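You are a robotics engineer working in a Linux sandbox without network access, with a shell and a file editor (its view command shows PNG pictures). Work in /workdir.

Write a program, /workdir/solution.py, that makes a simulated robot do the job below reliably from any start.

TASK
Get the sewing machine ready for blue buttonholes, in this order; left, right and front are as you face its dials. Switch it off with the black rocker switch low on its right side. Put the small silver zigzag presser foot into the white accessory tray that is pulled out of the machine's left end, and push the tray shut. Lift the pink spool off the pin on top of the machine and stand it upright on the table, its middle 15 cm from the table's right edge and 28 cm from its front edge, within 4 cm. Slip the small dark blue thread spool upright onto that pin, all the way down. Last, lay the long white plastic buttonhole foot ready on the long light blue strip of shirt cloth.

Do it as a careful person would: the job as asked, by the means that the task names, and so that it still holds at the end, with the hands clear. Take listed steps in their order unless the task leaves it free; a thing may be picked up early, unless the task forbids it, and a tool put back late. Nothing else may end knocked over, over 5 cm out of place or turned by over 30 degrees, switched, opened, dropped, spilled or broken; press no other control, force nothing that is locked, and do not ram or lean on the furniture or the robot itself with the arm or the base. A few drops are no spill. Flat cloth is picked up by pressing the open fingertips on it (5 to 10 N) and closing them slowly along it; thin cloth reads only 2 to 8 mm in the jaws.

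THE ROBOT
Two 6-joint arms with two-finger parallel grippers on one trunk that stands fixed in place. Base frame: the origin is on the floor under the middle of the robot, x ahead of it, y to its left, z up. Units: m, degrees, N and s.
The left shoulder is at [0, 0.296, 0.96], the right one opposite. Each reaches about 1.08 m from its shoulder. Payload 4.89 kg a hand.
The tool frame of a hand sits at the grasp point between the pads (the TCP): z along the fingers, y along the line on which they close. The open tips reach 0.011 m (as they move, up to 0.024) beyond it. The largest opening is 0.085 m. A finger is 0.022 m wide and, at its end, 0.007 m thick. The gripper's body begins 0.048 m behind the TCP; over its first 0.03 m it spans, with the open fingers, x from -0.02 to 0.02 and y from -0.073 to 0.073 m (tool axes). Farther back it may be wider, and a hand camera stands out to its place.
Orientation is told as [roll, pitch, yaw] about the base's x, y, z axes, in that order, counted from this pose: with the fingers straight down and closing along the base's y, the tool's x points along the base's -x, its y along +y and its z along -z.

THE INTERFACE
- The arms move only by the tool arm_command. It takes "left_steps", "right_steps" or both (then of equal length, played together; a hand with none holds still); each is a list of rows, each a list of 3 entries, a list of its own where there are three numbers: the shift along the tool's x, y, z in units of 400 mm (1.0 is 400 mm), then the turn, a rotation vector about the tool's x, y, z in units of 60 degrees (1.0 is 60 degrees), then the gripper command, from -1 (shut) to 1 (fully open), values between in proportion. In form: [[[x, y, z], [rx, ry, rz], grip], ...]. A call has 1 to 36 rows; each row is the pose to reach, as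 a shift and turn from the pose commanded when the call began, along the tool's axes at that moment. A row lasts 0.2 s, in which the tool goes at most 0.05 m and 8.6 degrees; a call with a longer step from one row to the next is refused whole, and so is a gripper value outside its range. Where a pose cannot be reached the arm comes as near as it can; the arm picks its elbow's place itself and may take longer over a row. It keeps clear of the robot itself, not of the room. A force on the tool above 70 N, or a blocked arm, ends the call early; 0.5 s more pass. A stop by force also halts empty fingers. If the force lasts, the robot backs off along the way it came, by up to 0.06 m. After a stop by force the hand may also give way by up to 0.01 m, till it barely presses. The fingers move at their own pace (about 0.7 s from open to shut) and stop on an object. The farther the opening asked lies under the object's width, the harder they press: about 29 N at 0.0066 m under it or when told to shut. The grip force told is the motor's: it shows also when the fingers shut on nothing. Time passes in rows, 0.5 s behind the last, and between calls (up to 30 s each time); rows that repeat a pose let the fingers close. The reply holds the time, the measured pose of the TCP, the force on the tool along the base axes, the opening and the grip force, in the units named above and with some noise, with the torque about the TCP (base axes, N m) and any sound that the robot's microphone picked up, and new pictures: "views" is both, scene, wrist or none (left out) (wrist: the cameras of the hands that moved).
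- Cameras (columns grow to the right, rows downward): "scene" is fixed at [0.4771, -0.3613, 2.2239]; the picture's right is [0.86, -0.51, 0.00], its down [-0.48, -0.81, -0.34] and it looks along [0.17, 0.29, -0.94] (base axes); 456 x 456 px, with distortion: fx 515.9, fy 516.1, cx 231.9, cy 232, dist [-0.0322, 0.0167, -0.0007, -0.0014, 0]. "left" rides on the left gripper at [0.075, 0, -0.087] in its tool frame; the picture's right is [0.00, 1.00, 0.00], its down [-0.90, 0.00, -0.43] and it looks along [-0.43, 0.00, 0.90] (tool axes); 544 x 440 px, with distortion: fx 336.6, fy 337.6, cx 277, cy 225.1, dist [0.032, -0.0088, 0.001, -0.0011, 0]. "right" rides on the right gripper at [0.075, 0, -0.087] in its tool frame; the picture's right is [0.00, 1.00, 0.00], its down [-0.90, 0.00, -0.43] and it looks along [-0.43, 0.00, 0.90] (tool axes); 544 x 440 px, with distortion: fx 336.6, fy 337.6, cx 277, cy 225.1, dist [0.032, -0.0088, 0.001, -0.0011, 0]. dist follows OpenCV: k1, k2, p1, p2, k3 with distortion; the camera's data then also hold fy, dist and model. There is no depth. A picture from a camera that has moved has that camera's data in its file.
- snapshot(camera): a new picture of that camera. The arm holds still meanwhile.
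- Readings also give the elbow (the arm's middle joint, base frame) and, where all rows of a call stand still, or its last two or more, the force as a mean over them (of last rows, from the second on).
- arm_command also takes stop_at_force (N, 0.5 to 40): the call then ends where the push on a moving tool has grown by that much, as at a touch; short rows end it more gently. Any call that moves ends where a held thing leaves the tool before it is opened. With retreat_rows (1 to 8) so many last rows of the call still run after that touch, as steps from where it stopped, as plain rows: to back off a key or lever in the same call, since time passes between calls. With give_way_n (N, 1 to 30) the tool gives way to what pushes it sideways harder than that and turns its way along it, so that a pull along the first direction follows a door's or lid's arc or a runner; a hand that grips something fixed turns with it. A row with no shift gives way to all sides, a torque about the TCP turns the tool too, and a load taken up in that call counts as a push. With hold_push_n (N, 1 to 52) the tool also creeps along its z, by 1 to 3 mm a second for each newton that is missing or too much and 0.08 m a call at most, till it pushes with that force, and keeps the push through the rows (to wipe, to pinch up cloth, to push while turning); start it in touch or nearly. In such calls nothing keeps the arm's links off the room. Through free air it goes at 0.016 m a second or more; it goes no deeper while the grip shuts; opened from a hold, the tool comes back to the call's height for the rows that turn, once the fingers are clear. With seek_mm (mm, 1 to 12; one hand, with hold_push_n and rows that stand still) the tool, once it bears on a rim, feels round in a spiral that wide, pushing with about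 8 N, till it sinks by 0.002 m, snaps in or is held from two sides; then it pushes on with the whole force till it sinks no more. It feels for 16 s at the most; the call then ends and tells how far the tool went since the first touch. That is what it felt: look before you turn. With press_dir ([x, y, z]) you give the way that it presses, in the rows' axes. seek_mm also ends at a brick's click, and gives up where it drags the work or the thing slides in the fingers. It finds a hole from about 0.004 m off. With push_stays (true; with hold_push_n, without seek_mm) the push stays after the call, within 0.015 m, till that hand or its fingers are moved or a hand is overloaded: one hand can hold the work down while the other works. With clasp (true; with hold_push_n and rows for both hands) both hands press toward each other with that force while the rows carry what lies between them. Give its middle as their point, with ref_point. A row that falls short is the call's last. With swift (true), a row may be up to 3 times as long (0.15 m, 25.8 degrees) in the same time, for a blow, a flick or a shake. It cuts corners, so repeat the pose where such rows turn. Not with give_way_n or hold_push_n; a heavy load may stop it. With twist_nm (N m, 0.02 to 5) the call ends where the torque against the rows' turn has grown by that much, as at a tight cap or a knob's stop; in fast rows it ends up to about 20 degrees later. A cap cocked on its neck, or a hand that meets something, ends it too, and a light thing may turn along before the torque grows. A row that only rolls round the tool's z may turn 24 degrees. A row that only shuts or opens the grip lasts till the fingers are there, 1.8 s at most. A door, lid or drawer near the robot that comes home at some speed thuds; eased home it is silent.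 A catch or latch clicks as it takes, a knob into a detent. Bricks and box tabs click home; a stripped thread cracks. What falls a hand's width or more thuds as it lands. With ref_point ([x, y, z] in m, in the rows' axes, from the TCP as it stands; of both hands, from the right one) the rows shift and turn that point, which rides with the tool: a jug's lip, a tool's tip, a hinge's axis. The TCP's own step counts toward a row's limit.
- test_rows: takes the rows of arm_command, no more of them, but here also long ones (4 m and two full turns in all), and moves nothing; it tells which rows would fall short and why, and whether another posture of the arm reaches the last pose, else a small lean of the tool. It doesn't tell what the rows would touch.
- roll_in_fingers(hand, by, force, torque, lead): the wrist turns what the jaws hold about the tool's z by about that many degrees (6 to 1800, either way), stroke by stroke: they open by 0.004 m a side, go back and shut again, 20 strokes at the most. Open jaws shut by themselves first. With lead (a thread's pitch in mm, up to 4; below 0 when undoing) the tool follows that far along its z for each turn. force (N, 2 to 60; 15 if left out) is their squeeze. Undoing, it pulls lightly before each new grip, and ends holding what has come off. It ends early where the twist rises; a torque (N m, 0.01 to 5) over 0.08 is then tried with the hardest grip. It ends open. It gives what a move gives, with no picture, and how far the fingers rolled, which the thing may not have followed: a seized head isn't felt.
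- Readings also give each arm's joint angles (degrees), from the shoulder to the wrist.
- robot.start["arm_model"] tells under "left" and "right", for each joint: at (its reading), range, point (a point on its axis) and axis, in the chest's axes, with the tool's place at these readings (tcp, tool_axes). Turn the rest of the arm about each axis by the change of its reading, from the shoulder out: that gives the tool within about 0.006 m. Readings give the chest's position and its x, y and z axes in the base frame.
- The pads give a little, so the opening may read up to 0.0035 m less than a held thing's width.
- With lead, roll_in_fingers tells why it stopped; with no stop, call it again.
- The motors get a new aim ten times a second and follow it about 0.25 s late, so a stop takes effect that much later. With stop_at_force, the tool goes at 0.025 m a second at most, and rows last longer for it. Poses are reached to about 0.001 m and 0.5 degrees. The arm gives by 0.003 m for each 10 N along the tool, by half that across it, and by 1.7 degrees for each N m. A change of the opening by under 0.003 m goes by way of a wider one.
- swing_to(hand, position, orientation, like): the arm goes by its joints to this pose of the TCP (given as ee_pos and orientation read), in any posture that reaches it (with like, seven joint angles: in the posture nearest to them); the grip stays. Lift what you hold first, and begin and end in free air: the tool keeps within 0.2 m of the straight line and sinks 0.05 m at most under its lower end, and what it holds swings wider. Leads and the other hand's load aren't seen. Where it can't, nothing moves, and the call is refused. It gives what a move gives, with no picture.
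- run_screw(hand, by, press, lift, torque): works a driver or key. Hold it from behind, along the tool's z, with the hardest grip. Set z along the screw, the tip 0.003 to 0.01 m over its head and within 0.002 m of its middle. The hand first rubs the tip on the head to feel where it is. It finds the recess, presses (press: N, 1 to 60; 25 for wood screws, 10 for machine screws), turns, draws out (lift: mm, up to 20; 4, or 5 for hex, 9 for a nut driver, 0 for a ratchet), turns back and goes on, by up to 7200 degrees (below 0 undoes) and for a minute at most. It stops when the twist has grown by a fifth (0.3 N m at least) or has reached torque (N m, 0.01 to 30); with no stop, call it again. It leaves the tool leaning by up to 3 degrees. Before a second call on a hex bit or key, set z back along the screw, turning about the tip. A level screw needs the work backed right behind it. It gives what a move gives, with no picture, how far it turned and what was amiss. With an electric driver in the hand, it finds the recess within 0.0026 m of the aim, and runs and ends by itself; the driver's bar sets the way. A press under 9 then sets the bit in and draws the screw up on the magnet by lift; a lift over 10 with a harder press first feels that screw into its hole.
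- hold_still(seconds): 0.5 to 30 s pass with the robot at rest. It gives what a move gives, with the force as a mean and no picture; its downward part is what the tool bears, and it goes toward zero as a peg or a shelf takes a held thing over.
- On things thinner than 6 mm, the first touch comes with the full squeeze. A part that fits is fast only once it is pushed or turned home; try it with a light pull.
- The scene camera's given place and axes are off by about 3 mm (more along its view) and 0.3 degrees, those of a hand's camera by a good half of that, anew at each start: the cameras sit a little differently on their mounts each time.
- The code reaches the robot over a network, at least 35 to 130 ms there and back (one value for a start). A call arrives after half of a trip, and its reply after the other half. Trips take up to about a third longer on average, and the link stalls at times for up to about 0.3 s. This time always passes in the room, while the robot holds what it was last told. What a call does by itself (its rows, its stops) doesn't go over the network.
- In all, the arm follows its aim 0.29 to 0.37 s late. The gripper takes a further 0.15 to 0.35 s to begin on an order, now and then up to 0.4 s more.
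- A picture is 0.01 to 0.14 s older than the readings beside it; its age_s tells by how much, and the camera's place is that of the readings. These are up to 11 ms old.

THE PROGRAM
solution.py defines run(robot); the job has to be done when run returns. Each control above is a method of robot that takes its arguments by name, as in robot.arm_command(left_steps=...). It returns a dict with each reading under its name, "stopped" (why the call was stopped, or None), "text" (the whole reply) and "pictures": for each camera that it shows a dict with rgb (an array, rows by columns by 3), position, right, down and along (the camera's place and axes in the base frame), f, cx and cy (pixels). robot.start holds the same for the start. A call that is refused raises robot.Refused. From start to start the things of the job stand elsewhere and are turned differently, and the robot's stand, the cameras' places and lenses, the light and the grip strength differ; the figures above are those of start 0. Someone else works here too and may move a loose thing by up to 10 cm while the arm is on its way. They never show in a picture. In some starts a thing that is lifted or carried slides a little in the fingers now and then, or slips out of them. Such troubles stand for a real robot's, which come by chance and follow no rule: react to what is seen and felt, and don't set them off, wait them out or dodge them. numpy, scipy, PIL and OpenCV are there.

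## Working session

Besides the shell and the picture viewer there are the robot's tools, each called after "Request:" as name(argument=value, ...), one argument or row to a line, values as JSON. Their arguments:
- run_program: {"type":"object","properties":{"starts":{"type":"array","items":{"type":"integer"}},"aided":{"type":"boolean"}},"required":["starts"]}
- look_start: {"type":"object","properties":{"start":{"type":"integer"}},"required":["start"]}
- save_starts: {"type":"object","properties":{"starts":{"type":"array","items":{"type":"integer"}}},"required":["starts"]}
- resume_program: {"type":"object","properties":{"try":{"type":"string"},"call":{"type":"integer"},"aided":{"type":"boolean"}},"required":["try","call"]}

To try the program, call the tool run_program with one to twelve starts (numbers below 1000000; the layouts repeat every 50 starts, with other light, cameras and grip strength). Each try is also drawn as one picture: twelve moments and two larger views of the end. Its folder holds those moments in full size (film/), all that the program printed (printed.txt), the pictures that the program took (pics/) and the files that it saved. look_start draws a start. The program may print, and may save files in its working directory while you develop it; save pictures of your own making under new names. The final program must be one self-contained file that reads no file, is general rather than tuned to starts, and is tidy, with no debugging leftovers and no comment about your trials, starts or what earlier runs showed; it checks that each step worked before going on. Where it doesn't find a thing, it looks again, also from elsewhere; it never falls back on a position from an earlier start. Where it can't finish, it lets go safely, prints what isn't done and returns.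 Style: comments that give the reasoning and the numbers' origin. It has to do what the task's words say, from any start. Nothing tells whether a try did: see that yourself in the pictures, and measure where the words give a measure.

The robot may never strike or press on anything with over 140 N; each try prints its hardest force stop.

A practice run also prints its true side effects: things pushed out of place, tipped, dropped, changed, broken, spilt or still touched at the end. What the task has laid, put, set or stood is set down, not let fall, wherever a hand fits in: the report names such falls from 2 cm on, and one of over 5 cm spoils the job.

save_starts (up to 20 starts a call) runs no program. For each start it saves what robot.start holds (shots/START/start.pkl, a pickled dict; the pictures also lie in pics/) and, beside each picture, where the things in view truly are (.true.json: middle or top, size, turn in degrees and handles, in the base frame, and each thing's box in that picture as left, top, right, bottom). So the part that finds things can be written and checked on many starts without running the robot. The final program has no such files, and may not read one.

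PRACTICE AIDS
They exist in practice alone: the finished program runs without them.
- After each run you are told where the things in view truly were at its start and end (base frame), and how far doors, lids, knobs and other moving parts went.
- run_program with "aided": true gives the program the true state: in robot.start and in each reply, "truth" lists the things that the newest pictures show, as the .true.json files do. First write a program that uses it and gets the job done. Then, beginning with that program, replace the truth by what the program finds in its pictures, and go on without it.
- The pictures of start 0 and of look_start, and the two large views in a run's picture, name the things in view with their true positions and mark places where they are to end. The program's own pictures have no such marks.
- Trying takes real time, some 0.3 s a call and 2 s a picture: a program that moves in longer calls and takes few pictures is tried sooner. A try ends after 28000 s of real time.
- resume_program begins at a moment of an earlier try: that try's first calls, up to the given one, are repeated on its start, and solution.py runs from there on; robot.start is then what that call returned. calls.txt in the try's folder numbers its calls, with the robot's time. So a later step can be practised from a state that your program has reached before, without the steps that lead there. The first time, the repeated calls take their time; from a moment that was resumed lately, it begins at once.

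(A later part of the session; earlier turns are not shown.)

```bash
        centre, size, angle = cv2.minAreaRect(np.float32(np.argwhere(np.isin(labels, pieces))))
        if np.abs(vec(max(size), min(size)) / 1000 - CLOTH_SIZE).max() > 0.03:
            return None
        return self.frame(*centre, angle + 90 * (size[0] < size[1]))

    def find_buttonhole_foot(self):
        white = self.map(self.colours.white, 0.004)
        mask = stencil(BODY[BUTTONHOLE], 6)
        for found in matches(white, mask, 6, np.arange(0, 360, 6), 3):
            foot = self.refined(white, mask, 6, *found)
            solid = min(self.mean(white, foot, part) for part in ((-70, -55, -6, 6), (-50, -24, -8, 8), (20, 51, -8, 8)))
            beside = max(self.mean(white, foot, part) for part in ((-50, 50, 15, 18), (0, 50, -18, -15), (-14, 10, -2, 2)))
            if solid > 0.55 and beside < 0.4:
                return foot
        return None

    def find_zigzag_foot(self):
        return None


E
cat > src/50_job.py <<'E'
# ---------------------------------------------------------------------------------------------
# The job
# ---------------------------------------------------------------------------------------------

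TRIES = 5                      # for each step
HOVER = 0.07                   # the last look at a foot is taken from this far above the grip
TOUCH = 2.5                    # N, about four times the force reading's noise
PINK_PLACE = vec(0.28, 0.15, TABLE_Z)   # in the table's frame, as the task gives it

# A foot is taken from straight above, across its width: (width, places along it that are free of
# tabs with the best first, where its middle is to lie along the tool's x). The zigzag foot is to
# stick out to the camera's side, so that the hand stays clear of the tray's high front cover.
FOOT_GRIPS = {ZIGZAG: (0.016, [0.0], 0.005), BUTTONHOLE: (0.0208, [0.011, 0.025, 0.04, -0.0425], 0.0)}
FOOT_PLAY = 0.014              # the fingers open by this much more than a foot's width
SPOOL_OPENING = 0.055


def spool_grip(spool, azimuth):
    """A spool is taken just above its middle, with the fingers 30 degrees below level: steep enough
    for the wrist to clear the table, and flat enough for the body to clear the pin. The camera then
    sees both the top and the lower end of the spool."""
    return putting(vec(0, 0, 0.01), spool.p + 0.031 * UP, tool_axes(60, azimuth, 180))


def before(grip):
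    """Where the hand waits above a spool's grip."""
    return grip.raised(0.06).backed(0.03)


def lean(frame):
    return math.degrees(math.acos(np.clip(frame.R[2, 2], -1, 1)))


def upright(hand, held, place, share=1.0):
    """The tool pose that brings the held spool's underside to `place` and takes its lean out."""
    spool = hand.pose @ held
    axis = unit(np.cross(spool.R[:, 2], UP) + 1e-12)
    return putting(held.p, place, spin(share * lean(spool) * axis) @ hand.pose.R)


def distance(a, b):
    return np.linalg.norm((a - b)[:2])


def best(options, score, least=-math.inf):
    """The option with the highest score, if that is over `least`; else None."""
    scores = [score(option) for option in options]
    return options[np.argmax(scores)] if len(scores) and max(scores) > least else None


class Job:
    def __init__(self, robot):
        self.room = Room()
        self.left, self.right = Hand(robot, "left", self.room), Hand(robot, "right", self.room)
        self.left.other, self.right.other = self.right, self.left
        self.on_table = {ZIGZAG, BUTTONHOLE, BLUE, CLOTH}
        self.seen = {}          # the frames of loose things, where they were last seen
        self.spool_hand = None  # the hand for the spools, and the direction in which it takes them at the pin
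        self.pin_azimuth = None

    def use(self, hand):
        hand.other.park()
        return hand

    # ----- looking -----

    def note(self, picture):
        """Take down where the picture shows the loose things, and give these."""
        things = TableView(picture, self.room, self.on_table).things
        for name, frame in things.items():
            self.place(name, frame)
        return things

    def place(self, name, frame):
        self.seen[name] = frame
        if name != CLOTH:
            self.room.things[name] = foot_balls(frame, name) if name in BODY else spool_balls(frame)

    def find(self, hand, name):
        """Look for a thing where it was last seen, and then all over this end of the table."""
        reach, far = (0.13, 0.42) if name == CLOTH else (0.07, 0.3)
        places = [self.seen[name].p] if name in self.seen else []
        places += [self.room.table([x, y, TABLE_Z]) for x, y in
                   ((0.27, 0.3), (0.27, 0.12), (0.1, 0.2), (0.15, 0.45), (0.38, 0.48))]
        # A spool's thread shows only in a slanted view, and the lamp's glare moves with the view.
        slants = [unit(vec(-0.5, 0, 1)), UP] if name in THREAD_RADIUS else [UP, unit(vec(-0.5, 0, 1))]
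        for place, slant in [(places[0], slant) for slant in slants] + [(p, s) for s in slants for p in places[1:]]:
            try:
                things = self.note(hand.look(place + rim(reach, 0, range(0, 360, 30))[:, 0], far, self.room.machine.R @ slant))
            except Unreachable:
                continue
            if name in things:
                return things[name]
        raise Trouble(f"the {name} is nowhere to be seen on the table")

    def survey(self):
        """Find the machine, the table's edges and what lies about."""
        room, pictures = self.room, []
        # Nothing is known yet, so the hands stay at their start height, far over the table.
        for azimuth in (0, 30, -30):
            for hand, y in ((self.left, 0.28), (self.right, -0.24)):
                hand.travel(Pose(vec(0.45, y, 1.28), tool_axes(35, azimuth)))
                pictures.append(hand.picture())
            room.machine = find_machine(pictures[-2:])
            if room.machine is not None:
                break
        else:
            raise Trouble("the sewing machine is nowhere to be seen")
        hand = self.use(self.right)
        close = hand.look(room.machine(PANEL_EDGES[::6, 0]), 0.38, room.machine.R @ unit(vec(-1, 0, 1)))
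        room.machine = fit_machine([close], room.machine, [8, 5, 3, 2]) or room.machine
        pictures = []
        corner = room.machine(grid(np.linspace(-0.55, -0.15, 5), np.linspace(-0.11, 0.25, 5), TABLE_Z))
        for far, slant in ((0.5, (0, -0.2)), (0.46, (0.1, 0.25)), (0.56, (-0.2, 0)), (0.42, (0.2, -0.3))):
            pictures.append(hand.look(corner, far, room.machine.R @ unit(vec(*slant, 1))))
            room.table = find_table(pictures, room.machine) if len(pictures) > 1 else None
            if room.table is not None:
                break
        else:
            raise Trouble("the table's edges are not to be seen")
        for picture in pictures:
            self.note(picture)

    # ----- the switch -----

    def switch_off(self):
        """Press the rocker's O with one corner of the shut fingers, which leaves the I half free."""
        hand, machine = self.use(self.right), self.room.machine
        corner, inward = vec(-FINGER_HALF_WIDTH, FINGER_THICKNESS, tip_length(0)), machine.R[:, 1]
        press = best([putting(corner, machine(SWITCH_OFF), machine.R @ tool_axes(45, azimuth)) for azimuth in (50, 60, 70)],
                     lambda pose: min(0.004, hand.gap([pose.backed(0.05), pose.backed(0.012)], 0)), 0)
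        if press is None:
            raise Trouble("the switch is out of reach")
        hand.open_to(WIDEST)
        hand.travel(press.backed(0.08))
        rocker = find_rocker(hand.picture(), machine)
        if rocker is None:
            rocker = find_rocker(hand.look(machine(SWITCH_OFF - [0, 0.03, 0]), 0.2, machine.R @ unit(vec(-1, -1, 0.7))), machine)
            hand.travel(press.backed(0.08))
        if rocker is None:
            raise Trouble("the switch is not to be seen")
        mark, on = rocker
        if on:
            press = putting(corner, mark - 0.001 * (machine.R[:, 0] + UP), press.R)
            hand.open_to(0)
            hand.line(press.shifted(-0.012 * inward))
            hand.feel(press.shifted(0.008 * inward), 8, 0.001)   # it rocks over at about 4 N, after 3 mm
            clicked = hand.clicked
            hand.line(press.shifted(-0.02 * inward))
            hand.line(press.backed(0.08))
            hand.open_to(WIDEST)
            rocker = find_rocker(hand.picture(), machine)
            if rocker[1] if rocker else not clicked:
                raise Trouble("the switch has not rocked over")

    # ----- the feet -----

    def foot_grip(self, hand, name, foot):
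        """The best free pose for taking a foot, with the open tips on the table; or None."""
        width, places, offset = FOOT_GRIPS[name]
        tips = vec(offset, 0, tip_length(width + FOOT_PLAY))
        options = [(putting(tips, foot([along, 0, 0]), tool_axes(0, foot.yaw + flip)), rank)
                   for rank, along in enumerate(places) for flip in (0, 180)]

        def score(option):
            pose, rank = option
            gap = min(hand.gap([pose, pose.raised(0.035)], width + FOOT_PLAY, (name, "other arm")),
                      hand.gap([pose.raised(HOVER)], WIDEST, (name, "other arm")))
            return -1 if gap < 0.002 else 1 + min(gap, 0.008) - 0.001 * rank - 1e-6 * hand.effort(pose)

        option = best(options, score, 0)
        return option and option[0]

    def drag_clear(self, hand, name, foot):
        """Draw a foot out with a fingertip on its back, to where there is room for the hand."""
        width, places, _ = FOOT_GRIPS[name]
        spot = foot([0.025 if name == BUTTONHOLE else 0, 0, 0.006])
        presses = [putting(vec(0.008, 0, tip_length(0)), spot, tool_axes(20, azimuth)) for azimuth in (0, -30, 30, -60, 60)]
        for length, azimuth in itertools.product((0.03, 0.05, 0.08), (180, 150, -150, 120, -120, 90, -90, 60, -60, 0)):
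            shift = length * self.room.machine.R @ heading(azimuth)
            way = [share * shift for share in np.linspace(0, 1, round(length / 0.005) + 1)]
            gaps = [self.room.gap(foot_balls(foot.shifted(step), name), NO_LOAD, (name,)) for step in way]
            if min(gaps) < min(gaps[0] - 0.001, 0.005) or gaps[-1] < 0.02 or not self.foot_grip(hand, name, foot.shifted(shift)):
                continue
            press = best(presses, lambda pose: min(0.01, hand.gap([pose.backed(0.09), pose, pose.shifted(shift)], 0, (name,))), 0.002)
            if press is not None:
                break
        else:
            raise Trouble(f"there is no room to take the {name}")
        hand.travel(press.backed(0.09))
        seen = self.note(hand.picture()).get(name)
        if seen is None or distance(seen.p, foot.p) > 0.004:
            return
        hand.open_to(0)
        hand.line(press.raised(0.01))
        hand.feel(press.raised(-0.008), TOUCH, 0.001)
        pressed = hand.pose.raised(-0.001)   # the arm's give makes about 3 N of this millimetre
        hand.free_move([pressed.shifted(step) for step in way])
        hand.line(hand.pose.backed(0.09))
        self.place(name, foot.shifted(shift))

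    def take_foot(self, hand, name):
        """Grip a foot, with the tips on the table. Gives its frame in the tool's."""
        width, foot = FOOT_GRIPS[name][0], None
        for _ in range(2 * TRIES):
            foot = foot or self.find(hand, name)
            grip = self.foot_grip(hand, name, foot)
            if grip is None:
                self.drag_clear(hand, name, foot)
                foot = None
                continue
            # It may have been moved meanwhile: go on only if it is seen again from right above it.
            hand.travel(grip.raised(HOVER))
            foot = self.note(hand.picture()).get(name)
            aimed, grip = grip, foot and self.foot_grip(hand, name, foot)
            if grip and distance(grip.p, aimed.p) < 0.015 and np.linalg.norm(rotation_vector(grip.R @ aimed.R.T)) < 20:
                break
        else:
            raise Trouble(f"the {name} is not where it was seen")
        hand.open_to(width + FOOT_PLAY)
        hand.line(grip.raised(0.015))
        hand.settle(grip.raised(0.015), 0.001)
        if not hand.feel(grip.raised(-0.008), TOUCH) or hand.pose.p[2] > grip.p[2] + 0.003:
            raise Trouble(f"the fingertips did not come down beside the {name}")
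        # The tips stay on the table, as the zigzag foot's sole is only 2 mm thick. A light grip
        # first lets the foot turn into line.
        hand.open_to(width - 0.004)
        hand.open_to(0)
        if not 0.4 * width < hand.opening < width + 0.003:
            raise Trouble(f"the fingers missed the {name}")
        held = grip.inverse() @ foot
        hand.load = foot_balls(held, name)
        self.room.things.pop(name)
        return held

    def look_at_tray(self):
        """A picture from above the tray, the place it was taken from, and where it shows the tray's end."""
        hand, machine = self.use(self.left), self.room.machine
        end = TRAY_SHUT_Y + self.room.tray_out
        points = machine(grid(np.linspace(-0.08, 0.02, 4), np.linspace(max(end - 0.12, 0.25), end + 0.02, 5), TRAY_TOP_Z + 0.003))
        for far, slant in ((0.19, (0, 0)), (0.25, (-0.15, 0.1)), (0.3, (-0.3, 0.2))):
            picture = hand.look(points, far, machine.R @ unit(vec(*slant, 1)))
            tray = find_tray(picture, machine)
            if tray is not None:
                self.room.tray_out = tray[1]
                return picture, hand.pose, machine.shifted(machine.R @ vec(tray[0], tray[1] - TRAY_TRAVEL, 0))
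        raise Trouble("the tray is not to be seen")

    def stow_zigzag_foot(self):
        hand = self.use(self.left)
        empty, viewpoint, tray = self.look_at_tray()
        if self.room.tray_out < TRAY_TRAVEL - 0.015:
            raise Trouble("the tray is not pulled out")
        held = self.take_foot(hand, ZIGZAG)
        hand.line(hand.pose.raised(HOVER))
        # The hand fits only between the machine's head and the tray's end cap, closing along the tray
        # and nearly upright; it leans back as little as the reach asks for.
        over, down = TRAY_TOP_Z + 0.02, BIN_FLOOR_Z + 0.02

        def at(x, tilt, z):
            return putting(held.p, tray([x, 0.303, z]), tray.R @ tool_axes(tilt, 0))

        def score(option):
            gap = hand.gap([at(*option, z) for z in (over, TRAY_TOP_Z - 0.02, down + 0.003)], hand.opening + 0.005)
            return min(gap, 0.002) - 1e-5 * option[1] - 0.01 * abs(option[0] - np.mean(BIN_X))

        option = best(list(itertools.product((-0.043, -0.041, -0.039, -0.037), range(0, 19, 3))), score, -0.005)
        if option is None:
            raise Trouble("the tray is out of reach")
        hand.travel(at(*option, over))
        hand.settle(at(*option, over), 0.0007)
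        hand.feel(at(*option, BIN_FLOOR_Z - 0.003), 3, 0.002)
        if hand.pose(held.p)[2] > down + 0.004:
            raise Trouble("the zigzag foot did not go down into the tray")
        hand.line(hand.pose.raised(0.001))
        hand.let_go(hand.opening + 0.006)
        hand.line(at(*option, over))
        hand.travel(viewpoint)
        hand.open_to(WIDEST)
        # The foot covers 5 cm2, of which some may be hidden or as grey as the bin.
        if bin_change(empty, hand.picture(), tray) < 1e-4:
            raise Trouble("the zigzag foot does not show in the tray")
        self.on_table.remove(ZIGZAG)

    def shut_tray(self):
        """Push the middle of the end cap, below its grip, with one corner of the shut fingers."""
        hand, machine = self.use(self.left), self.room.machine
        corner, end = vec(-FINGER_HALF_WIDTH, -FINGER_THICKNESS, tip_length(0)), TRAY_SHUT_Y + self.room.tray_out

        def at(azimuth, y):
            return putting(corner, machine([-0.035, y, 0.81]), machine.R @ tool_axes(45, azimuth))

        azimuth = best((-80, -65, -50, -35), lambda a: min(0.01, hand.gap(
            [at(a, end + 0.025).raised(0.06), at(a, end + 0.025), at(a, TRAY_SHUT_Y)], 0, ("tray",))), 0)
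        if azimuth is None:
            raise Trouble("the tray's end is out of reach")
        hand.open_to(0)
        hand.travel(at(azimuth, end + 0.025).raised(0.06))
        hand.line(at(azimuth, end + 0.025))
        hand.feel(at(azimuth, TRAY_SHUT_Y - 0.009), 15, 0.004)   # it slides at a few newtons
        self.room.tray_out = machine.local(hand.pose(corner))[1] - TRAY_SHUT_Y
        hand.line(at(azimuth, TRAY_SHUT_Y + self.room.tray_out + 0.05))
        self.look_at_tray()
        if self.room.tray_out > 0.003:
            raise Trouble("the tray has not gone all the way in")

    def lay_buttonhole_foot(self):
        foot = self.seen.get(BUTTONHOLE) or self.find(self.use(self.left), BUTTONHOLE)
        hand = self.use(max((self.left, self.right), key=lambda hand: (
            self.foot_grip(hand, BUTTONHOLE, foot) is not None, -distance(hand.arm.shoulder @ hand.arm.mirror, foot.p))))
        self.find(hand, CLOTH)
        held = self.take_foot(hand, BUTTONHOLE)
        hand.line(hand.pose.raised(0.018))
        cloth = self.seen[CLOTH]
        # With its guide the foot reaches from -72 to 54 mm, so its own middle goes 9 mm past the strip's.
        ends = [cloth @ level_pose(0, 0, 0.002, flip) @ level_pose(0.009, 0, 0, 0) @ held.inverse() for flip in (0, 180)]
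        ends = sorted((end for end in ends if hand.gap([end, end.raised(HOVER)], ignore=("other arm",)) > 0), key=hand.effort)
        if not ends:
            raise Trouble("the strip of cloth is out of reach")
        end = hand.carry_low([end.raised(0.018) for end in ends]).raised(-0.018)
        hand.feel(end.raised(-0.008), TOUCH)
        if hand.pose.p[2] > end.p[2] + 0.004:   # one end hangs down: let the table turn it level
            hand.feel(end.raised(-0.008), 2 * TOUCH)
        hand.line(hand.pose.raised(0.001))
        hand.let_go(FOOT_GRIPS[BUTTONHOLE][0] + FOOT_PLAY)
        hand.line(end.raised(HOVER))
        self.place(BUTTONHOLE, end @ held)
        cloth, foot = self.find(hand, CLOTH), self.find(hand, BUTTONHOLE)
        if np.any(np.abs(cloth.local(foot_balls(foot, BUTTONHOLE)[:, :3])[:, :2]) > CLOTH_SIZE / 2 - 0.008):
            raise Trouble("the buttonhole foot is not wholly on the strip")

    # ----- the spools -----

    def pin_grip(self):
        """The hand for the spools, and its grip on a spool that sits on the pin."""
        seat = self.room.machine.raised(PIN_SEAT_Z)

        def score(option):
            hand, azimuth = option
            grip = spool_grip(seat, azimuth)
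            gap = hand.gap([grip, grip.raised(0.07), before(grip)], WIDEST, ("pin", "other arm"))
            if gap < 0.002:
                return -1
            # Keep the elbow bent and the roll off its limit, so that there is room for corrections.
            angles = hand.arm.joints(grip.raised(0.07))
            return (1000 * min(gap, 0.01) + min(angles[2], 50) / 5 + min(175 - abs(angles[5]), 15) / 3
                    + 5 * (angles[4] < 90) + 4 * (hand is self.right))

        option = best(list(itertools.product((self.right, self.left), range(-90, 91, 5))), score, 0)
        if option is None:
            raise Trouble("the pin is out of reach")
        return self.use(option[0]), spool_grip(seat, option[1])

    def table_grip(self, hand, name, spool):
        """The best free grip on a spool that stands on the table; or None."""
        def score(grip):
            gap = hand.gap([grip, grip.raised(0.05), before(grip)], SPOOL_OPENING, (name,))
            return -1 if gap < 0.003 else 1 + min(gap, 0.02) - 1e-5 * hand.effort(before(grip))

        return best([spool_grip(spool, azimuth) for azimuth in range(-130, 131, 10)], score, 0)

    def grip_spool(self, hand, name, spool, grip):
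        """Come down round the spool and shut the fingers, if it is still there then."""
        hand.open_to(SPOOL_OPENING)
        hand.line(grip.raised(0.045))
        touched = hand.feel(grip, TOUCH, 0.005)
        there = None if touched else seek_flange(hand.picture(), spool, 0.005)
        if there is None:
            raise Trouble(f"the {name} is not between the fingers")
        hand.settle(grip.shifted((there.p - spool.p) * [1, 1, 0]), 0.001)
        hand.open_to(0)
        if abs(hand.opening - 0.028) > 0.005:
            raise Trouble(f"the fingers missed the {name}")
        held = grip.inverse() @ spool
        hand.load = spool_balls(held)
        self.room.things.pop(name, None)
        return held

    def take_spool(self, hand, name):
        """Lift a spool off the table. Gives its frame in the tool's."""
        spool = None
        for _ in range(2 * TRIES):
            spool = spool or self.find(hand, name)
            grip = self.table_grip(hand, name, spool)
            if grip is None:
                raise Trouble(f"there is no room to take the {name}")
            # It may have been moved meanwhile: go on only if it is seen again from right above it.
            hand.travel(before(grip))
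            aimed, spool = spool, self.note(hand.picture()).get(name)
            if spool and distance(spool.p, aimed.p) < 0.006:
                break
        else:
            raise Trouble(f"the {name} is not where it was seen")
        held = self.grip_spool(hand, name, spool, grip.shifted(spool.p - aimed.p))
        hand.line(hand.pose.raised(HOVER))
        return held

    def measure_held(self, hand, name, held):
        """The spool's frame in the tool's, as the camera sees it now."""
        for _ in range(2):
            spool = fit_held_spool(hand.picture(), hand.pose @ held, name)
            if spool is not None:
                held = hand.pose.inverse() @ spool
                hand.load = spool_balls(held)
                return held
            hand.line(hand.pose.raised(0.01).backed(0.01))   # another background
        raise Trouble(f"the {name} is not to be made out in the fingers")

    def stand_spool(self, hand, name, held, place):
        """Stand the held spool on the table at `place`, or as near to it as there is room."""
        def clearance(shift):
            balls = spool_balls(level_pose(*place + shift, 0))
            return min(0.045, self.room.gap(balls, NO_LOAD)) - 0.6 * np.linalg.norm(shift)

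        # Of the 4 cm that the task allows, up to 2.4 serve to leave room round the other things.
        shifts = [np.zeros(3)] + [r * heading(a) for r in (0.008, 0.016, 0.024) for a in range(0, 360, 30)]
        for shift in sorted(shifts, key=clearance, reverse=True):
            spool = level_pose(*place + shift, 0)
            grip = self.table_grip(hand, name, spool) if clearance(shift) > -0.012 else None
            if grip is not None:
                break
        else:
            raise Trouble(f"there is no room to stand the {name}")
        hand.travel(grip.raised(HOVER))
        held = self.measure_held(hand, name, held)
        ends = (upright(hand, held, spool.p, share) for share in (1, 0.7, 0.4, 0))
        end = next((end for end in ends if hand.gap([end, before(end)], SPOOL_OPENING) > 0.002), grip)
        hand.line(end.raised(0.012))
        if not hand.feel(end.raised(-0.012), TOUCH):
            raise Trouble(f"the {name} did not meet the table")
        hand.let_go(SPOOL_OPENING)
        hand.line(before(hand.pose))
        hand.open_to(WIDEST)
        self.on_table.add(name)
        self.place(name, spool)
        return self.note(hand.picture()).get(name) or self.find(hand, name)

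    def spool_on_pin(self, hand, grip):
        """From above the pin: the name and frame of the spool on it, and else the pin's tip."""
        machine = self.room.machine
        hand.open_to(WIDEST)
        hand.travel(before(grip))
        for pose in (before(grip), grip.raised(0.06), before(grip).backed(0.03)):
            if np.linalg.norm(pose.p - hand.pose.p) > 0.005:
                hand.line(pose)
            picture = hand.picture()
            spool = seek_flange(picture, machine.raised(PIN_SEAT_Z), 0.005)
            name = spool and spool_name(picture, spool)
            if name:
                return name, spool
            tip = find_pin(picture, machine)
            if tip is not None:
                return None, tip
        raise Trouble("the pin is not to be seen")

    def stand_pink_spool(self):
        hand, grip = self.pin_grip()
        name, spool = (None, None) if PINK in self.seen else self.spool_on_pin(hand, grip)
        if name == PINK:
            held = self.grip_spool(hand, PINK, spool, grip.shifted((spool.p - self.room.machine.p) * [1, 1, 0]))
            # Slowly and straight up, till it is 7 mm clear of the pin.
            if hand.feel(hand.pose.raised(PIN_TIP_Z - PIN_SEAT_Z + 0.007), 10, 0.005):
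                raise Trouble("the pink spool sticks on the pin")
        else:
            self.on_table.add(PINK)
            held = self.take_spool(hand, PINK)
        spool = self.stand_spool(hand, PINK, held, self.room.table(PINK_PLACE))
        if distance(spool.p, self.room.table(PINK_PLACE)) > 0.032:
            raise Trouble("the pink spool stands off its place")

    def mount_blue_spool(self):
        hand, grip = self.pin_grip()
        name, tip = self.spool_on_pin(hand, grip)
        if name is None:
            held = self.take_spool(hand, BLUE)
            hand.travel(grip.raised(PIN_TIP_Z - PIN_SEAT_Z + 0.009))
            self.slip_on(hand, held, tip)
            name, spool = self.spool_on_pin(hand, grip)
        else:
            spool = tip
        if name != BLUE or spool.p[2] > PIN_SEAT_Z + 0.004:
            raise Trouble("the blue spool is not all the way down on the pin")
        self.on_table.remove(BLUE)

    def slip_on(self, hand, held, tip):
        """The hole has 1.4 mm of play round the pin, and the spool can shift in the fingers by more
        than that. So it is measured there before each try."""
        length = PIN_TIP_Z - PIN_SEAT_Z
        misses = [np.zeros(3)] * 2 + [0.0012 * heading(azimuth) for azimuth in range(0, 360, 90)]
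        for miss in misses:
            for _ in range(3):
                held = self.measure_held(hand, BLUE, held)
                over = upright(hand, held, tip + miss + 0.005 * UP)
                if hand.gap([over, over.raised(-length)], ignore=("pin",)) < -0.005:
                    raise Trouble("the blue spool has turned too far in the fingers")
                near = np.linalg.norm(hand.pose(held.p) - over(held.p)) < 0.001
                hand.settle(over)
                if near:
                    break
            if not hand.feel(over.raised(-0.017), TOUCH, 0.001) or hand.pose(held.p)[2] < PIN_TIP_Z - 0.006:
                break
            hand.line(over)
        else:
            raise Trouble("the blue spool does not find the pin")
        for force in (4, 8):   # rubbing on the pin may end the first push early
            hand.feel(over.raised(-length - 0.012), force, 0.002)
            if hand.pose(held.p)[2] < PIN_SEAT_Z + 0.002:
                break
        hand.let_go(SPOOL_OPENING)
        hand.line(before(hand.pose))

    # ----- when a step fails -----

    def back_off(self):
        """Put down what a hand still holds, and take both hands up into free air."""
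        for hand in (self.left, self.right):
            if hand.holding:
                self.put_down(hand)
            elif hand.gap_at(hand.angles, cruising=True) < TRAVEL_GAP:
                if hand.grip == -1 and hand.opening > 0.002:
                    hand.open_to(hand.opening + 0.008)
                hand.line(best([hand.pose.raised(up).backed(back) for up, back in ((0.07, 0), (0.05, 0.04), (0, 0.07), (0.03, 0))],
                               lambda pose: hand.gap([pose], ignore=("pin",))))

    def put_down(self, hand):
        raise Trouble("todo")

    def attempt(self, step):
        for tries_left in reversed(range(TRIES)):
            try:
                return step()
            except Trouble as trouble:
                print(f"Trouble: {trouble}.")
                self.back_off()
                if not tries_left:
                    raise


def run(robot):
    job = Job(robot)
    steps = [(job.survey, "finding the machine and the table"),
             (job.switch_off, "switching the machine off"),
             (job.stow_zigzag_foot, "putting the zigzag foot into the tray"),
             (job.shut_tray, "shutting the tray"),
             (job.stand_pink_spool, "standing the pink spool on the table"),
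             (job.mount_blue_spool, "slipping the blue spool onto the pin"),
             (job.lay_buttonhole_foot, "laying the buttonhole foot on the strip")]
    try:
        while steps:
            job.attempt(steps[0][0])
            steps.pop(0)
    except (Trouble, robot.Refused) as trouble:
        print(f"Stopped: {trouble}. Not done: {'; '.join(what for _, what in steps)}.")
    else:
        print("All steps are done.")
    job.left.park()
    job.right.park()
E
python3 - <<'E'
p='/workdir/src/00_head.py'; s=open(p).read()
s=s.replace('''    """A step cannot be carried out or did not work."""
''','''    """A step cannot be carried out or did not work."""


class Unreachable(Trouble):
    """No free way leads there; nothing has moved."""
''')
open(p,'w').write(s)
p='/workdir/src/30_hand.py'; s=open(p).read()
s=s.replace('raise Trouble(f"the {self.side} arm cannot reach there")','raise Unreachable(f"the {self.side} arm cannot reach there")').replace('raise Trouble(f"no free way','raise Unreachable(f"no free way').replace('raise Trouble(f"the {self.side} hand finds no place','raise Unreachable(f"the {self.side} hand finds no place')
s=s.replace('''    def park(self):''','''    def carry_low(self, goals):
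        """Go to one of the goals, and give it. If there is a free way close over the table, straight
        or with one bend, take that: what slips from so low comes to no harm."""
        bends = [np.zeros(3)] + [r * heading(a) for r in (0.05, 0.1) for a in range(0, 360, 45)]
        for bend, goal, early in itertools.product(bends, goals, (0.5, 0.0, 1.0)):
            turned = (self.arm.joints(goal) - self.angles) @ vec(1, 0, 0, 0, 0, -1) * np.linalg.det(self.arm.mirror)
            middle = Pose((self.pose.p + goal.p) / 2 + bend, turn("z", early * turned) @ self.pose.R)
            way = [between(a, b, share) for a, b in ((self.pose, middle), (middle, goal)) for share in np.linspace(0, 1, 15)]
            if self.gap(way[1:]) > min(0.012, self.gap(way[:1]) - 0.002):
                self.line(middle)
                self.line(goal)
                return goal
        self.line(self.pose.raised(CRUISE_Z - TABLE_Z))
        self.travel(goals[0].raised(CRUISE_Z - TABLE_Z))
        self.line(goals[0])
        return goals[0]

    def park(self):''')
open(p,'w').write(s)
p='/workdir/src/25_room.py'; s=open(p).read()
s=s.replace("box_gaps(rest, TABLE_BOX, self.machine).min()]","box_gaps(rest, TABLE_BOX, self.machine).min(initial=1)]")
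open(p,'w').write(s)
E
cat > spy.py <<'E'
# ---- development only ----
import pickle,sys,time,traceback
LOG=[]
def _where():
    return '/'.join(f.name for f in traceback.extract_stack() if hasattr(Job,f.name) and f.name not in('attempt','__init__','note','use'))
class Spy:
    def __init__(s,robot):
        s.r=robot; s.start={**globals().get('START0',{}),**robot.start}; s.Refused=robot.Refused; s.T={}; s.take(robot.start); s.n=0; s.last={}; s.job=None
    def take(s,r):
        th=r.get('truth')
        if isinstance(th,dict): th=th['things']
        s.now=th
        for t in th or []:
            n=t['name']
            if n=='thread spool':
                s.T['spools']=[u for u in th if u['name']==n]; continue
            if n=='accessory tray' and 'top' in t: n='trayfloor'
            s.T[n]=t
    def arm_command(s,**k):
        r=s.r.arm_command(**k); s.n+=1; h='left' if 'left_steps' in k else 'right'
        extra=[l for l in r['text'].split('\n') if not l.startswith(('left_','right_','time_s','chest'))]
        st=(r['stopped'] or ''); st='TOUCH' if 'as much as was asked' in st else st[:110]
        print(' ',s.n,r['time_s'],h[0],len(k[h+'_steps']),*[f'{a[:4]}={b}' for a,b in k.items() if 'steps' not in a],r[h+'_ee_pos'],r[h+'_orientation'],'F',r[h+'_contact_force'],'w',r[h+'_opening'],st,*[l for l in extra if 'heard' in l or 'seek' in l or 'felt' in l or 'short' in l],_where().split('/')[-1])
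        s.last[h]={k:v for k,v in r.items() if k.startswith(h)}
        return r
    def snapshot(s,camera):
        r=s.r.snapshot(camera=camera); s.n+=1; s.take(r); j=s.job; tag=_where() or s.tag
        LOG.append(dict(n=s.n,camera=camera,tag=tag,truth=s.now,last=s.last.get(camera,{k:v for k,v in s.start.items() if k.startswith(camera)}),
             machine=j and j.room.machine and tuple(j.room.machine),table=j and j.room.table and tuple(j.room.table),tray_out=j and j.room.tray_out,on_table=j and set(j.on_table)))
        pickle.dump(LOG,open('log.pkl','wb'))
        print(' ',s.n,'snapshot',camera,tag)
        return r
    tag=''
def _r(v):
    if isinstance(v,Pose): return f'P{v.p.round(4).tolist()} yaw {v.yaw:.1f} lean {np.degrees(v.R[:2,2]).round(1).tolist()}'
    if isinstance(v,np.ndarray): return str(v.round(4).tolist())
    if isinstance(v,(tuple,list)): return '('+', '.join(_r(x) for x in v)+')'
    if isinstance(v,dict): return '{'+', '.join(f'{k}: {_r(x)}' for k,x in v.items())+'}'
    return str(v)
def _trace(name):
    f=globals()[name]
    def g(*a,**k):
        t=time.process_time(); v=f(*a,**k); print('   =',name,_r(v),f'{time.process_time()-t:.1f}s'); return v
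    globals()[name]=g
for _n in('find_mount_error','fit_machine','find_table','find_rocker','find_tray','bin_change','find_pin','fit_held_spool'): _trace(_n)
NAMES={ZIGZAG:'zigzag presser foot',BUTTONHOLE:'white buttonhole foot',CLOTH:'shirt placket strip'}
ORACLE=set()
_note=Job.note
def note(self,picture):
    t0=time.process_time(); things=_note(self,picture); spy=self.left.robot; out=[]
    for name in self.on_table:
        ts=[t for t in spy.now or [] if t['name']==NAMES.get(name,'thread spool') and t['centre'][2]<.9]
        f=things.get(name)
        if name in ORACLE and ts and picture.shows(np.array(ts[0]['centre'])):
            things[name]=level_pose(*ts[0]['centre'][:2],TABLE_Z,ts[0]['yaw']-90); self.place(name,things[name])
        if f is None: out.append(f'{name[:4]} -'+('?' if ts else '')); continue
        if not ts: out.append(f'{name[:4]} {f.p[:2].round(4)} {f.yaw:.0f}'); continue
        t=min(ts,key=lambda t:distance(np.array(t['centre']),f.p))
        out.append(f"{name[:4]} {f.p[:2].round(3)} err {((f.p-t['centre'])[:2]*1000).round(1)}"+(f" {(f.yaw-t['yaw']+180)%180-90:.0f}" if name in BODY else ''))
    print('   = note',' | '.join(sorted(out)),f'{time.process_time()-t0:.1f}s')
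    return things
Job.note=note
_init=Job.__init__
def init(self,robot): _init(self,robot); robot.job=self
Job.__init__=init
_run=run
def run(robot): _run(Spy(robot))
E
echo 'ORACLE={ZIGZAG}' > e4.py; bash mk.sh e4.py; python3 -c "import solution"; python3 -m pyflakes solution.py 2>&1 | head
```

```text
python3.13: No module named pyflakes
```

Request:
run_program(
  starts=[1,0,42],
  aided=true,
)

```text
start 1: the program ran to its end; ended at 402 s after 139 calls; force stops 0; side effects: none; picture: runs/010_start1/film.png
truly, at the start (base frame, m): power switch middle [0.824, -0.099, 0.818], turned to 12.0 degrees (shut -12.0, open 12.0); zigzag presser foot middle [0.532, 0.269, 0.763], turned 59.0 degrees; accessory tray top [0.829, 0.262, 0.782], turned -90.0 degrees; accessory tray middle [0.821, 0.304, 0.812], slid to 0.1 (shut 0.0, open 0.1); thread spool middle [0.87, -0.026, 1.081], turned -59.0 degrees; table right end top [0.685, 0.09, 0.76], turned -90.0 degrees; thread spool middle [0.632, -0.003, 0.787], turned -144.0 degrees; spool pin top [0.87, -0.026, 1.054], turned -90.0 degrees; white buttonhole foot middle [0.62, 0.245, 0.764], turned 133.0 degrees; shirt placket strip middle [0.432, 0.115, 0.761]
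truly, at the end (base frame, m): power switch middle [0.824, -0.099, 0.818], turned to -12.0 degrees (shut -12.0, open 12.0); accessory tray middle [0.821, 0.204, 0.812], slid to 0.0 (shut 0.0, open 0.1); thread spool middle [0.464, 0.052, 0.788], turned -9.0 degrees; table right end top [0.685, 0.09, 0.76], turned -90.0 degrees; thread spool middle [0.871, -0.026, 1.081], turned 156.0 degrees; spool pin top [0.87, -0.026, 1.054], turned -90.0 degrees; white buttonhole foot middle [0.435, 0.124, 0.765], turned 176.0 degrees; shirt placket strip middle [0.432, 0.115, 0.761]
truly, parts that move: power switch turns from -12 (shut) to 12 (open) degrees: 12 at the start, -12 to 12 on the way, -12 at the end; accessory tray slides from 0 (shut) to 100 (open) mm: 100 at the start, -0 to 100 on the way, 0 at the end; winder spindle turns from 0 (shut) to 360 (open) degrees: -0 at the start, -0 to -0 on the way, -0 at the end; bobbin winder slides from 0 (shut) to 10 (open) mm: 0 at the start, 0 to 0 on the way, 0 at the end; stitch dial turns from -100 (shut) to 100 (open) degrees: -60 at the start, -60 to -60 on the way, -60 at the end; thread tension dial turns from -50 (shut) to 50 (open) degrees: -0 at the start, -0 to -0 on the way, 0 at the end; hand wheel turns from 0 (shut) to 360 (open) degrees: 0 at the start, 0 to 0 on the way, 0 at the end; stitch length dial turns from -90 (shut) to 90 (open) degrees: 45 at the start, 45 to 45 on the way, 45 at the end
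onhole_foot/take_foot/find
   = note butt [0.618 0.246] err [-2.3  1.3] 0 | clot -? | pink -? 4.1s
  118 330.2 l 6 [0.626, 0.2532, 0.8543] [0.0, -0.1, 43.1] F [-0.4, 0.0, -0.3] w 0.0849  take_foot
  119 snapshot left lay_buttonhole_foot/take_foot
   = note butt [0.618 0.246] err [-2.3  1.3] 0 | clot -? | pink -? 3.6s
  120 335.5 l 1 [0.6261, 0.2534, 0.8544] [0.0, -0.2, 43.1] F [-1.1, 0.5, -0.6] w 0.0353  take_foot
  121 336.8 l 3 [0.6265, 0.2533, 0.7987] [0.0, -0.1, 43.1] F [0.3, 0.1, -0.7] w 0.0353  take_foot
  122 337.9 l 2 [0.6254, 0.2535, 0.7977] [0.0, -0.2, 43.1] F [0.3, 0.6, -0.1] w 0.0353  take_foot
  123 340.9 l 15 stop=2.5 [0.6247, 0.253, 0.7831] [0.0, 0.4, 43.1] F [0.3, 0.1, -0.1] w 0.0353 TOUCH take_foot
  124 342.3 l 1 [0.6253, 0.2531, 0.7841] [-0.1, 0.2, 43.0] F [1.8, -0.9, 2.6] w 0.0208  take_foot
  125 343.6 l 1 [0.6253, 0.2531, 0.7841] [0.0, 0.2, 43.1] F [0.4, -0.1, 3.2] w 0.0208  take_foot
  126 344.7 l 2 [0.6248, 0.2527, 0.801] [0.0, 0.3, 43.0] F [-0.2, 0.9, -0.3] w 0.0208  lay_buttonhole_foot
  127 362.5 l 4 [0.625, 0.2525, 0.8606] [-0.1, 0.2, 43.1] F [0.4, -0.4, 0.6] w 0.0208  lay_buttonhole_foot
  128 367.4 l 10 [0.4347, 0.1371, 0.8657] [0.1, 0.0, 85.9] F [-0.5, -0.4, 0.5] w 0.0208  lay_buttonhole_foot
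  129 368.9 l 4 [0.4342, 0.1344, 0.8024] [0.1, 0.0, 85.9] F [-0.4, 0.4, 0.9] w 0.0208  lay_buttonhole_foot
  130 372.2 l 17 stop=2.5 [0.4342, 0.1333, 0.7852] [0.1, 0.0, 86.4] F [0.3, 0.7, -0.7] w 0.0208 TOUCH lay_buttonhole_foot
  131 373.3 l 2 [0.4331, 0.1333, 0.7865] [0.1, 0.0, 86.4] F [-0.1, -0.4, 0.5] w 0.0208  lay_buttonhole_foot
  132 374.6 l 1 [0.4344, 0.1333, 0.7863] [0.1, 0.0, 86.4] F [-0.1, 0.1, -0.5] w 0.0347  lay_buttonhole_foot
  133 376.1 l 4 [0.4333, 0.1344, 0.8547] [-0.1, 0.1, 85.9] F [0.4, 0.6, 0.9] w 0.0347  lay_buttonhole_foot
  134 377.8 l 1 [0.4334, 0.1344, 0.8545] [0.0, 0.1, 85.9] F [0.0, -0.3, -0.1] w 0.0852  find
  135 382.5 l 12 [0.41, 0.1263, 1.0718] [-0.1, 20.0, 150.0] F [-0.1, 0.0, -0.4] w 0.0852  find
  136 snapshot left lay_buttonhole_foot/find
   = note butt [0.435 0.124] err [-0.1 -0. ] 0 | clot [0.434 0.114] err [ 2.  -0.7] | pink -? 4.2s
  137 390.0 l 6 [0.4096, 0.1393, 0.9534] [-0.1, 19.9, 149.9] F [-1.1, 0.7, -0.5] w 0.0852  find
  138 snapshot left lay_buttonhole_foot/find
   = note butt [0.434 0.124] err [-1.1 -0.1] 1 | clot [0.434 0.114] err [ 1.9 -0.6] | pink [0.465 0.052] err [1. 0.] 4.4s
All steps are done.
  139 401.7 l 24 [0.4175, 0.4095, 1.2178] [-0.2, -0.3, 0.2] F [-0.4, 0.9, 0.6] w 0.0852

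start 0: the program crashed; ended at 265 s after 84 calls; force stops 0; side effects: spool pink tipped; stitch dial was changed; picture: runs/010_start0/film.png
truly, at the start (base frame, m): power switch middle [0.974, -0.249, 0.818], turned to 12.0 degrees (shut -12.0, open 12.0); zigzag presser foot middle [0.812, 0.082, 0.763], turned 63.0 degrees; accessory tray middle [0.971, 0.153, 0.812], slid to 0.1 (shut 0.0, open 0.1); thread spool middle [1.02, -0.176, 1.081], turned -59.0 degrees; table right end top [0.835, -0.06, 0.76], turned -90.0 degrees; thread spool middle [0.811, -0.159, 0.787], turned 156.0 degrees; spool pin top [1.02, -0.176, 1.054], turned -90.0 degrees; white buttonhole foot middle [0.755, -0.005, 0.764], turned -44.0 degrees; shirt placket strip middle [0.582, -0.035, 0.761]
truly, at the end (base frame, m): power switch middle [0.979, -0.258, 0.818], turned to -12.0 degrees (shut -12.0, open 12.0); accessory tray middle [0.942, 0.043, 0.812], slid to 0.0 (shut 0.0, open 0.1); thread spool middle [0.861, -0.161, 0.775], turned -142.0 degrees; table right end top [0.835, -0.06, 0.76], turned -90.0 degrees; thread spool middle [0.811, -0.159, 0.787], turned 156.0 degrees; spool pin top [1.017, -0.18, 1.054], turned -84.0 degrees; white buttonhole foot middle [0.794, -0.047, 0.764], turned -92.0 degrees; shirt placket strip middle [0.582, -0.035, 0.761]
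truly, parts that move: power switch turns from -12 (shut) to 12 (open) degrees: 12 at the start, -12 to 12 on the way, -12 at the end; accessory tray slides from 0 (shut) to 100 (open) mm: 100 at the start, -0 to 100 on the way, 0 at the end; winder spindle turns from 0 (shut) to 360 (open) degrees: -0 at the start, -0 to -0 on the way, -0 at the end; bobbin winder slides from 0 (shut) to 10 (open) mm: 0 at the start, 0 to 0 on the way, 0 at the end; stitch dial turns from -100 (shut) to 100 (open) degrees: -60 at the start, -60 to -60 on the way, -60 at the end; thread tension dial turns from -50 (shut) to 50 (open) degrees: -0 at the start, -0 to -0 on the way, -0 at the end; hand wheel turns from 0 (shut) to 360 (open) degrees: 0 at the start, 0 to 0 on the way, 0 at the end; stitch length dial turns from -90 (shut) to 90 (open) degrees: 45 at the start, 45 to 45 on the way, 45 at the end
316, 1.0026] [-40.8, -6.0, 48.0] F [0.0, 0.9, -0.1] w 0.0287  stand_spool
  74 234.3 r 18 [0.778, -0.0785, 0.8672] [0.3, 59.9, 130.2] F [0.0, 0.3, -0.6] w 0.0287  stand_spool
  75 snapshot right stand_pink_spool/stand_spool/measure_held
   = fit_held_spool P[0.7835, -0.0853, 0.8332] yaw -85.1 lean [0.2, 0.2] 0.7s
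  76 236.6 r 4 [0.7776, -0.0788, 0.8052] [-0.5, 59.6, 129.8] F [0.2, 1.2, -0.5] w 0.0287  stand_spool
  77 239.2 r 16 stop=2.5 [0.7773, -0.0773, 0.7946] [-0.9, 60.1, 129.0] F [0.3, -0.2, 0.6] w 0.0287 TOUCH stand_spool
  78 240.5 r 1 [0.778, -0.0778, 0.7947] [-0.9, 60.1, 129.0] F [0.5, -0.6, 0.1] w 0.0558  stand_spool
  79 242.0 r 4 [0.7616, -0.0569, 0.8692] [-0.9, 60.1, 129.0] F [0.6, 0.6, -0.2] w 0.0558  stand_spool
  80 243.6 r 1 [0.7643, -0.0571, 0.8617] [-3.5, 62.2, 125.8] F [16.0, 8.8, -37.3] w 0.0829  stand_spool
  81 snapshot right stand_pink_spool/stand_spool
   = note blue [ 0.812 -0.161] err [ 0.5 -2.4] | butt -? | clot -? | pink [ 0.784 -0.085] err [ 1.2 -1.1] 4.9s
  82 258.5 r 36 [0.8584, -0.0819, 0.8032] [-75.5, 57.8, 42.1] F [8.2, -13.6, 1.3] w 0.0811  right hand out of reach, approached as far as the arm can: row 1 (row 1: joint 5 at its end (1 is at the shoulder); short by 0.014 m and 0.0 degrees) spool_on_pin
Stopped: row 1 steps farther than a row can; nothing moved. Not done: slipping the blue spool onto the pin; laying the buttonhole foot on the strip.
  83 264.5 r 23 [0.4264, -0.4005, 1.2291] [-0.9, 1.3, 0.6] F [0.9, 0.3, -0.3] w 0.0851  heard: click, click, click 
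Traceback (most recent call last):
  File "solution.py", line 1765, in run
    def run(robot): _run(Spy(robot))
                    ~~~~^^^^^^^^^^^^
  File "solution.py", line 1698, in run
    job.right.park()
    ~~~~~~~~~~~~~~^^
  File "solution.py", line 691, in park
    self.travel(self.arm.chain(angles)[0])
    ~~~~~~~~~~~^^^^^^^^^^^^^^^^^^^^^^^^^^^
  File "solution.py", line 665, in travel
    self.free_move([self.arm.chain(j)[0] for j in np.column_stack([np.interp(at, rows, c) for c in fine.T])])
    ~~~~~~~~~~~~~~^^^^^^^^^^^^^^^^^^^^^^^^^^^^^^^^^^^^^^^^^^^^^^^^^^^^^^^^^^^^^^^^^^^^^^^^^^^^^^^^^^^^^^^^^^^
  File "solution.py", line 586, in free_move
    raise Trouble(f"the {self.side} arm fell short")
<run_path>.Trouble: the right arm fell short

start 42: the program ran to its end; ended at 514 s after 162 calls; force stops 0; side effects: none; picture: runs/010_start42/film.png
truly, at the start (base frame, m): power switch middle [0.824, -0.149, 0.818], turned to 12.0 degrees (shut -12.0, open 12.0); zigzag presser foot middle [0.74, 0.124, 0.763], turned 130.0 degrees; accessory tray top [0.829, 0.212, 0.782], turned -90.0 degrees; accessory tray middle [0.821, 0.254, 0.812], slid to 0.1 (shut 0.0, open 0.1); thread spool middle [0.87, -0.076, 1.081], turned -59.0 degrees; table right end top [0.685, 0.04, 0.76], turned -90.0 degrees; thread spool middle [0.565, -0.049, 0.787], turned -112.0 degrees; spool pin top [0.87, -0.076, 1.054], turned -90.0 degrees; white buttonhole foot middle [0.611, 0.082, 0.764], turned 76.0 degrees; shirt placket strip middle [0.432, 0.065, 0.761]
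truly, at the end (base frame, m): power switch middle [0.824, -0.149, 0.818], turned to -12.0 degrees (shut -12.0, open 12.0); accessory tray middle [0.821, 0.154, 0.812], slid to 0.0 (shut 0.0, open 0.1); thread spool middle [0.463, 0.0, 0.788], turned -15.0 degrees; table right end top [0.685, 0.04, 0.76], turned -90.0 degrees; thread spool middle [0.871, -0.075, 1.081], turned -178.0 degrees; spool pin top [0.87, -0.076, 1.054], turned -90.0 degrees; white buttonhole foot middle [0.429, 0.055, 0.765], turned -4.0 degrees; shirt placket strip middle [0.432, 0.065, 0.761]
truly, parts that move: power switch turns from -12 (shut) to 12 (open) degrees: 12 at the start, -12 to 12 on the way, -12 at the end; accessory tray slides from 0 (shut) to 100 (open) mm: 100 at the start, -0 to 100 on the way, 0 at the end; winder spindle turns from 0 (shut) to 360 (open) degrees: -0 at the start, -0 to -0 on the way, -0 at the end; bobbin winder slides from 0 (shut) to 10 (open) mm: 0 at the start, 0 to 0 on the way, 0 at the end; stitch dial turns from -100 (shut) to 100 (open) degrees: -60 at the start, -60 to -60 on the way, -60 at the end; thread tension dial turns from -50 (shut) to 50 (open) degrees: -0 at the start, -0 to -0 on the way, -0 at the end; hand wheel turns from 0 (shut) to 360 (open) degrees: 0 at the start, 0 to 0 on the way, 0 at the end; stitch length dial turns from -90 (shut) to 90 (open) degrees: 45 at the start, 45 to 45 on the way, 45 at the end
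 note butt [0.609 0.082] err [-0.7  1.3] -0 | clot -? | pink -? 5.6s
  141 440.1 l 7 [0.6196, 0.0784, 0.8545] [0.2, -0.2, -17.3] F [0.1, -0.3, -0.5] w 0.0851  take_foot
  142 snapshot left lay_buttonhole_foot/take_foot
   = note butt [0.61  0.082] err [0.3 1.3] -0 | clot -? | pink -? 3.7s
  143 445.9 l 1 [0.6196, 0.0784, 0.8543] [0.2, -0.2, -17.2] F [-0.6, -0.4, 0.4] w 0.0343  take_foot
  144 447.2 l 3 [0.6212, 0.0779, 0.7983] [-0.3, 0.1, -17.2] F [0.4, 0.2, 0.1] w 0.0343  take_foot
  145 448.2 l 2 [0.6212, 0.0792, 0.7985] [0.2, -0.1, -17.2] F [0.7, -0.4, 0.5] w 0.0343  take_foot
  146 451.5 l 16 stop=2.5 [0.6209, 0.0798, 0.7831] [0.2, -0.1, -17.2] F [0.2, -0.3, 0.0] w 0.0343 TOUCH take_foot
  147 453.3 l 1 [0.6207, 0.0794, 0.7841] [0.1, -0.1, -17.2] F [-0.6, -0.8, 3.3] w 0.0208  take_foot
  148 454.8 l 1 [0.6202, 0.0798, 0.7841] [0.0, -0.1, -17.7] F [-0.8, 0.1, 2.9] w 0.0208  take_foot
  149 455.8 l 2 [0.6204, 0.08, 0.8009] [0.1, -0.1, -17.7] F [0.2, 0.5, 0.4] w 0.0208  lay_buttonhole_foot
  150 472.2 l 4 [0.6204, 0.0801, 0.8612] [0.1, -0.1, -17.7] F [-0.4, 0.1, 0.1] w 0.0208  lay_buttonhole_foot
  151 477.2 l 15 [0.43, 0.0455, 0.8625] [-0.2, -0.1, -93.4] F [-0.3, -0.5, 0.4] w 0.0208  lay_buttonhole_foot
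  152 478.4 l 3 [0.4317, 0.0438, 0.8045] [-0.2, -0.1, -93.9] F [0.0, -0.4, 0.4] w 0.0208  lay_buttonhole_foot
  153 482.2 l 19 stop=2.5 [0.4297, 0.0442, 0.7852] [0.1, 0.3, -94.4] F [1.5, 0.1, 0.2] w 0.0208 TOUCH lay_buttonhole_foot
  154 483.2 l 2 [0.4297, 0.0443, 0.7864] [0.1, 0.3, -94.4] F [-0.5, -0.2, 0.0] w 0.0208  lay_buttonhole_foot
  155 484.4 l 1 [0.4297, 0.0443, 0.7864] [0.1, 0.3, -94.4] F [1.2, 0.1, 0.7] w 0.0346  lay_buttonhole_foot
  156 485.9 l 4 [0.4303, 0.0453, 0.8554] [-0.1, -0.2, -93.9] F [0.2, -0.5, -0.5] w 0.0346  lay_buttonhole_foot
  157 487.5 l 1 [0.4302, 0.0452, 0.8554] [-0.1, -0.2, -93.9] F [-0.1, -0.1, -0.3] w 0.0852  find
  158 493.2 l 17 [0.4043, 0.0709, 1.0713] [0.0, 20.1, 165.2] F [0.4, -0.3, -1.1] w 0.0852  find
  159 snapshot left lay_buttonhole_foot/find
   = note butt [0.432 0.054] err [ 2.6 -0.9] -0 | clot [0.435 0.064] err [ 2.8 -1.1] | pink -? 6.0s
  160 502.5 l 6 [0.4033, 0.0626, 0.9519] [0.0, 20.1, 165.3] F [0.1, -0.1, 0.5] w 0.0852  find
  161 snapshot left lay_buttonhole_foot/find
   = note butt [0.432 0.054] err [ 2.6 -0.9] -0 | clot [0.435 0.064] err [ 2.7 -1.3] | pink [ 0.464 -0.001] err [ 1.2 -0.5] 4.0s
All steps are done.
  162 514.3 l 30 [0.4209, 0.4071, 1.2194] [0.1, -0.2, -0.3] F [0.2, -0.4, 0.0] w 0.0852
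```

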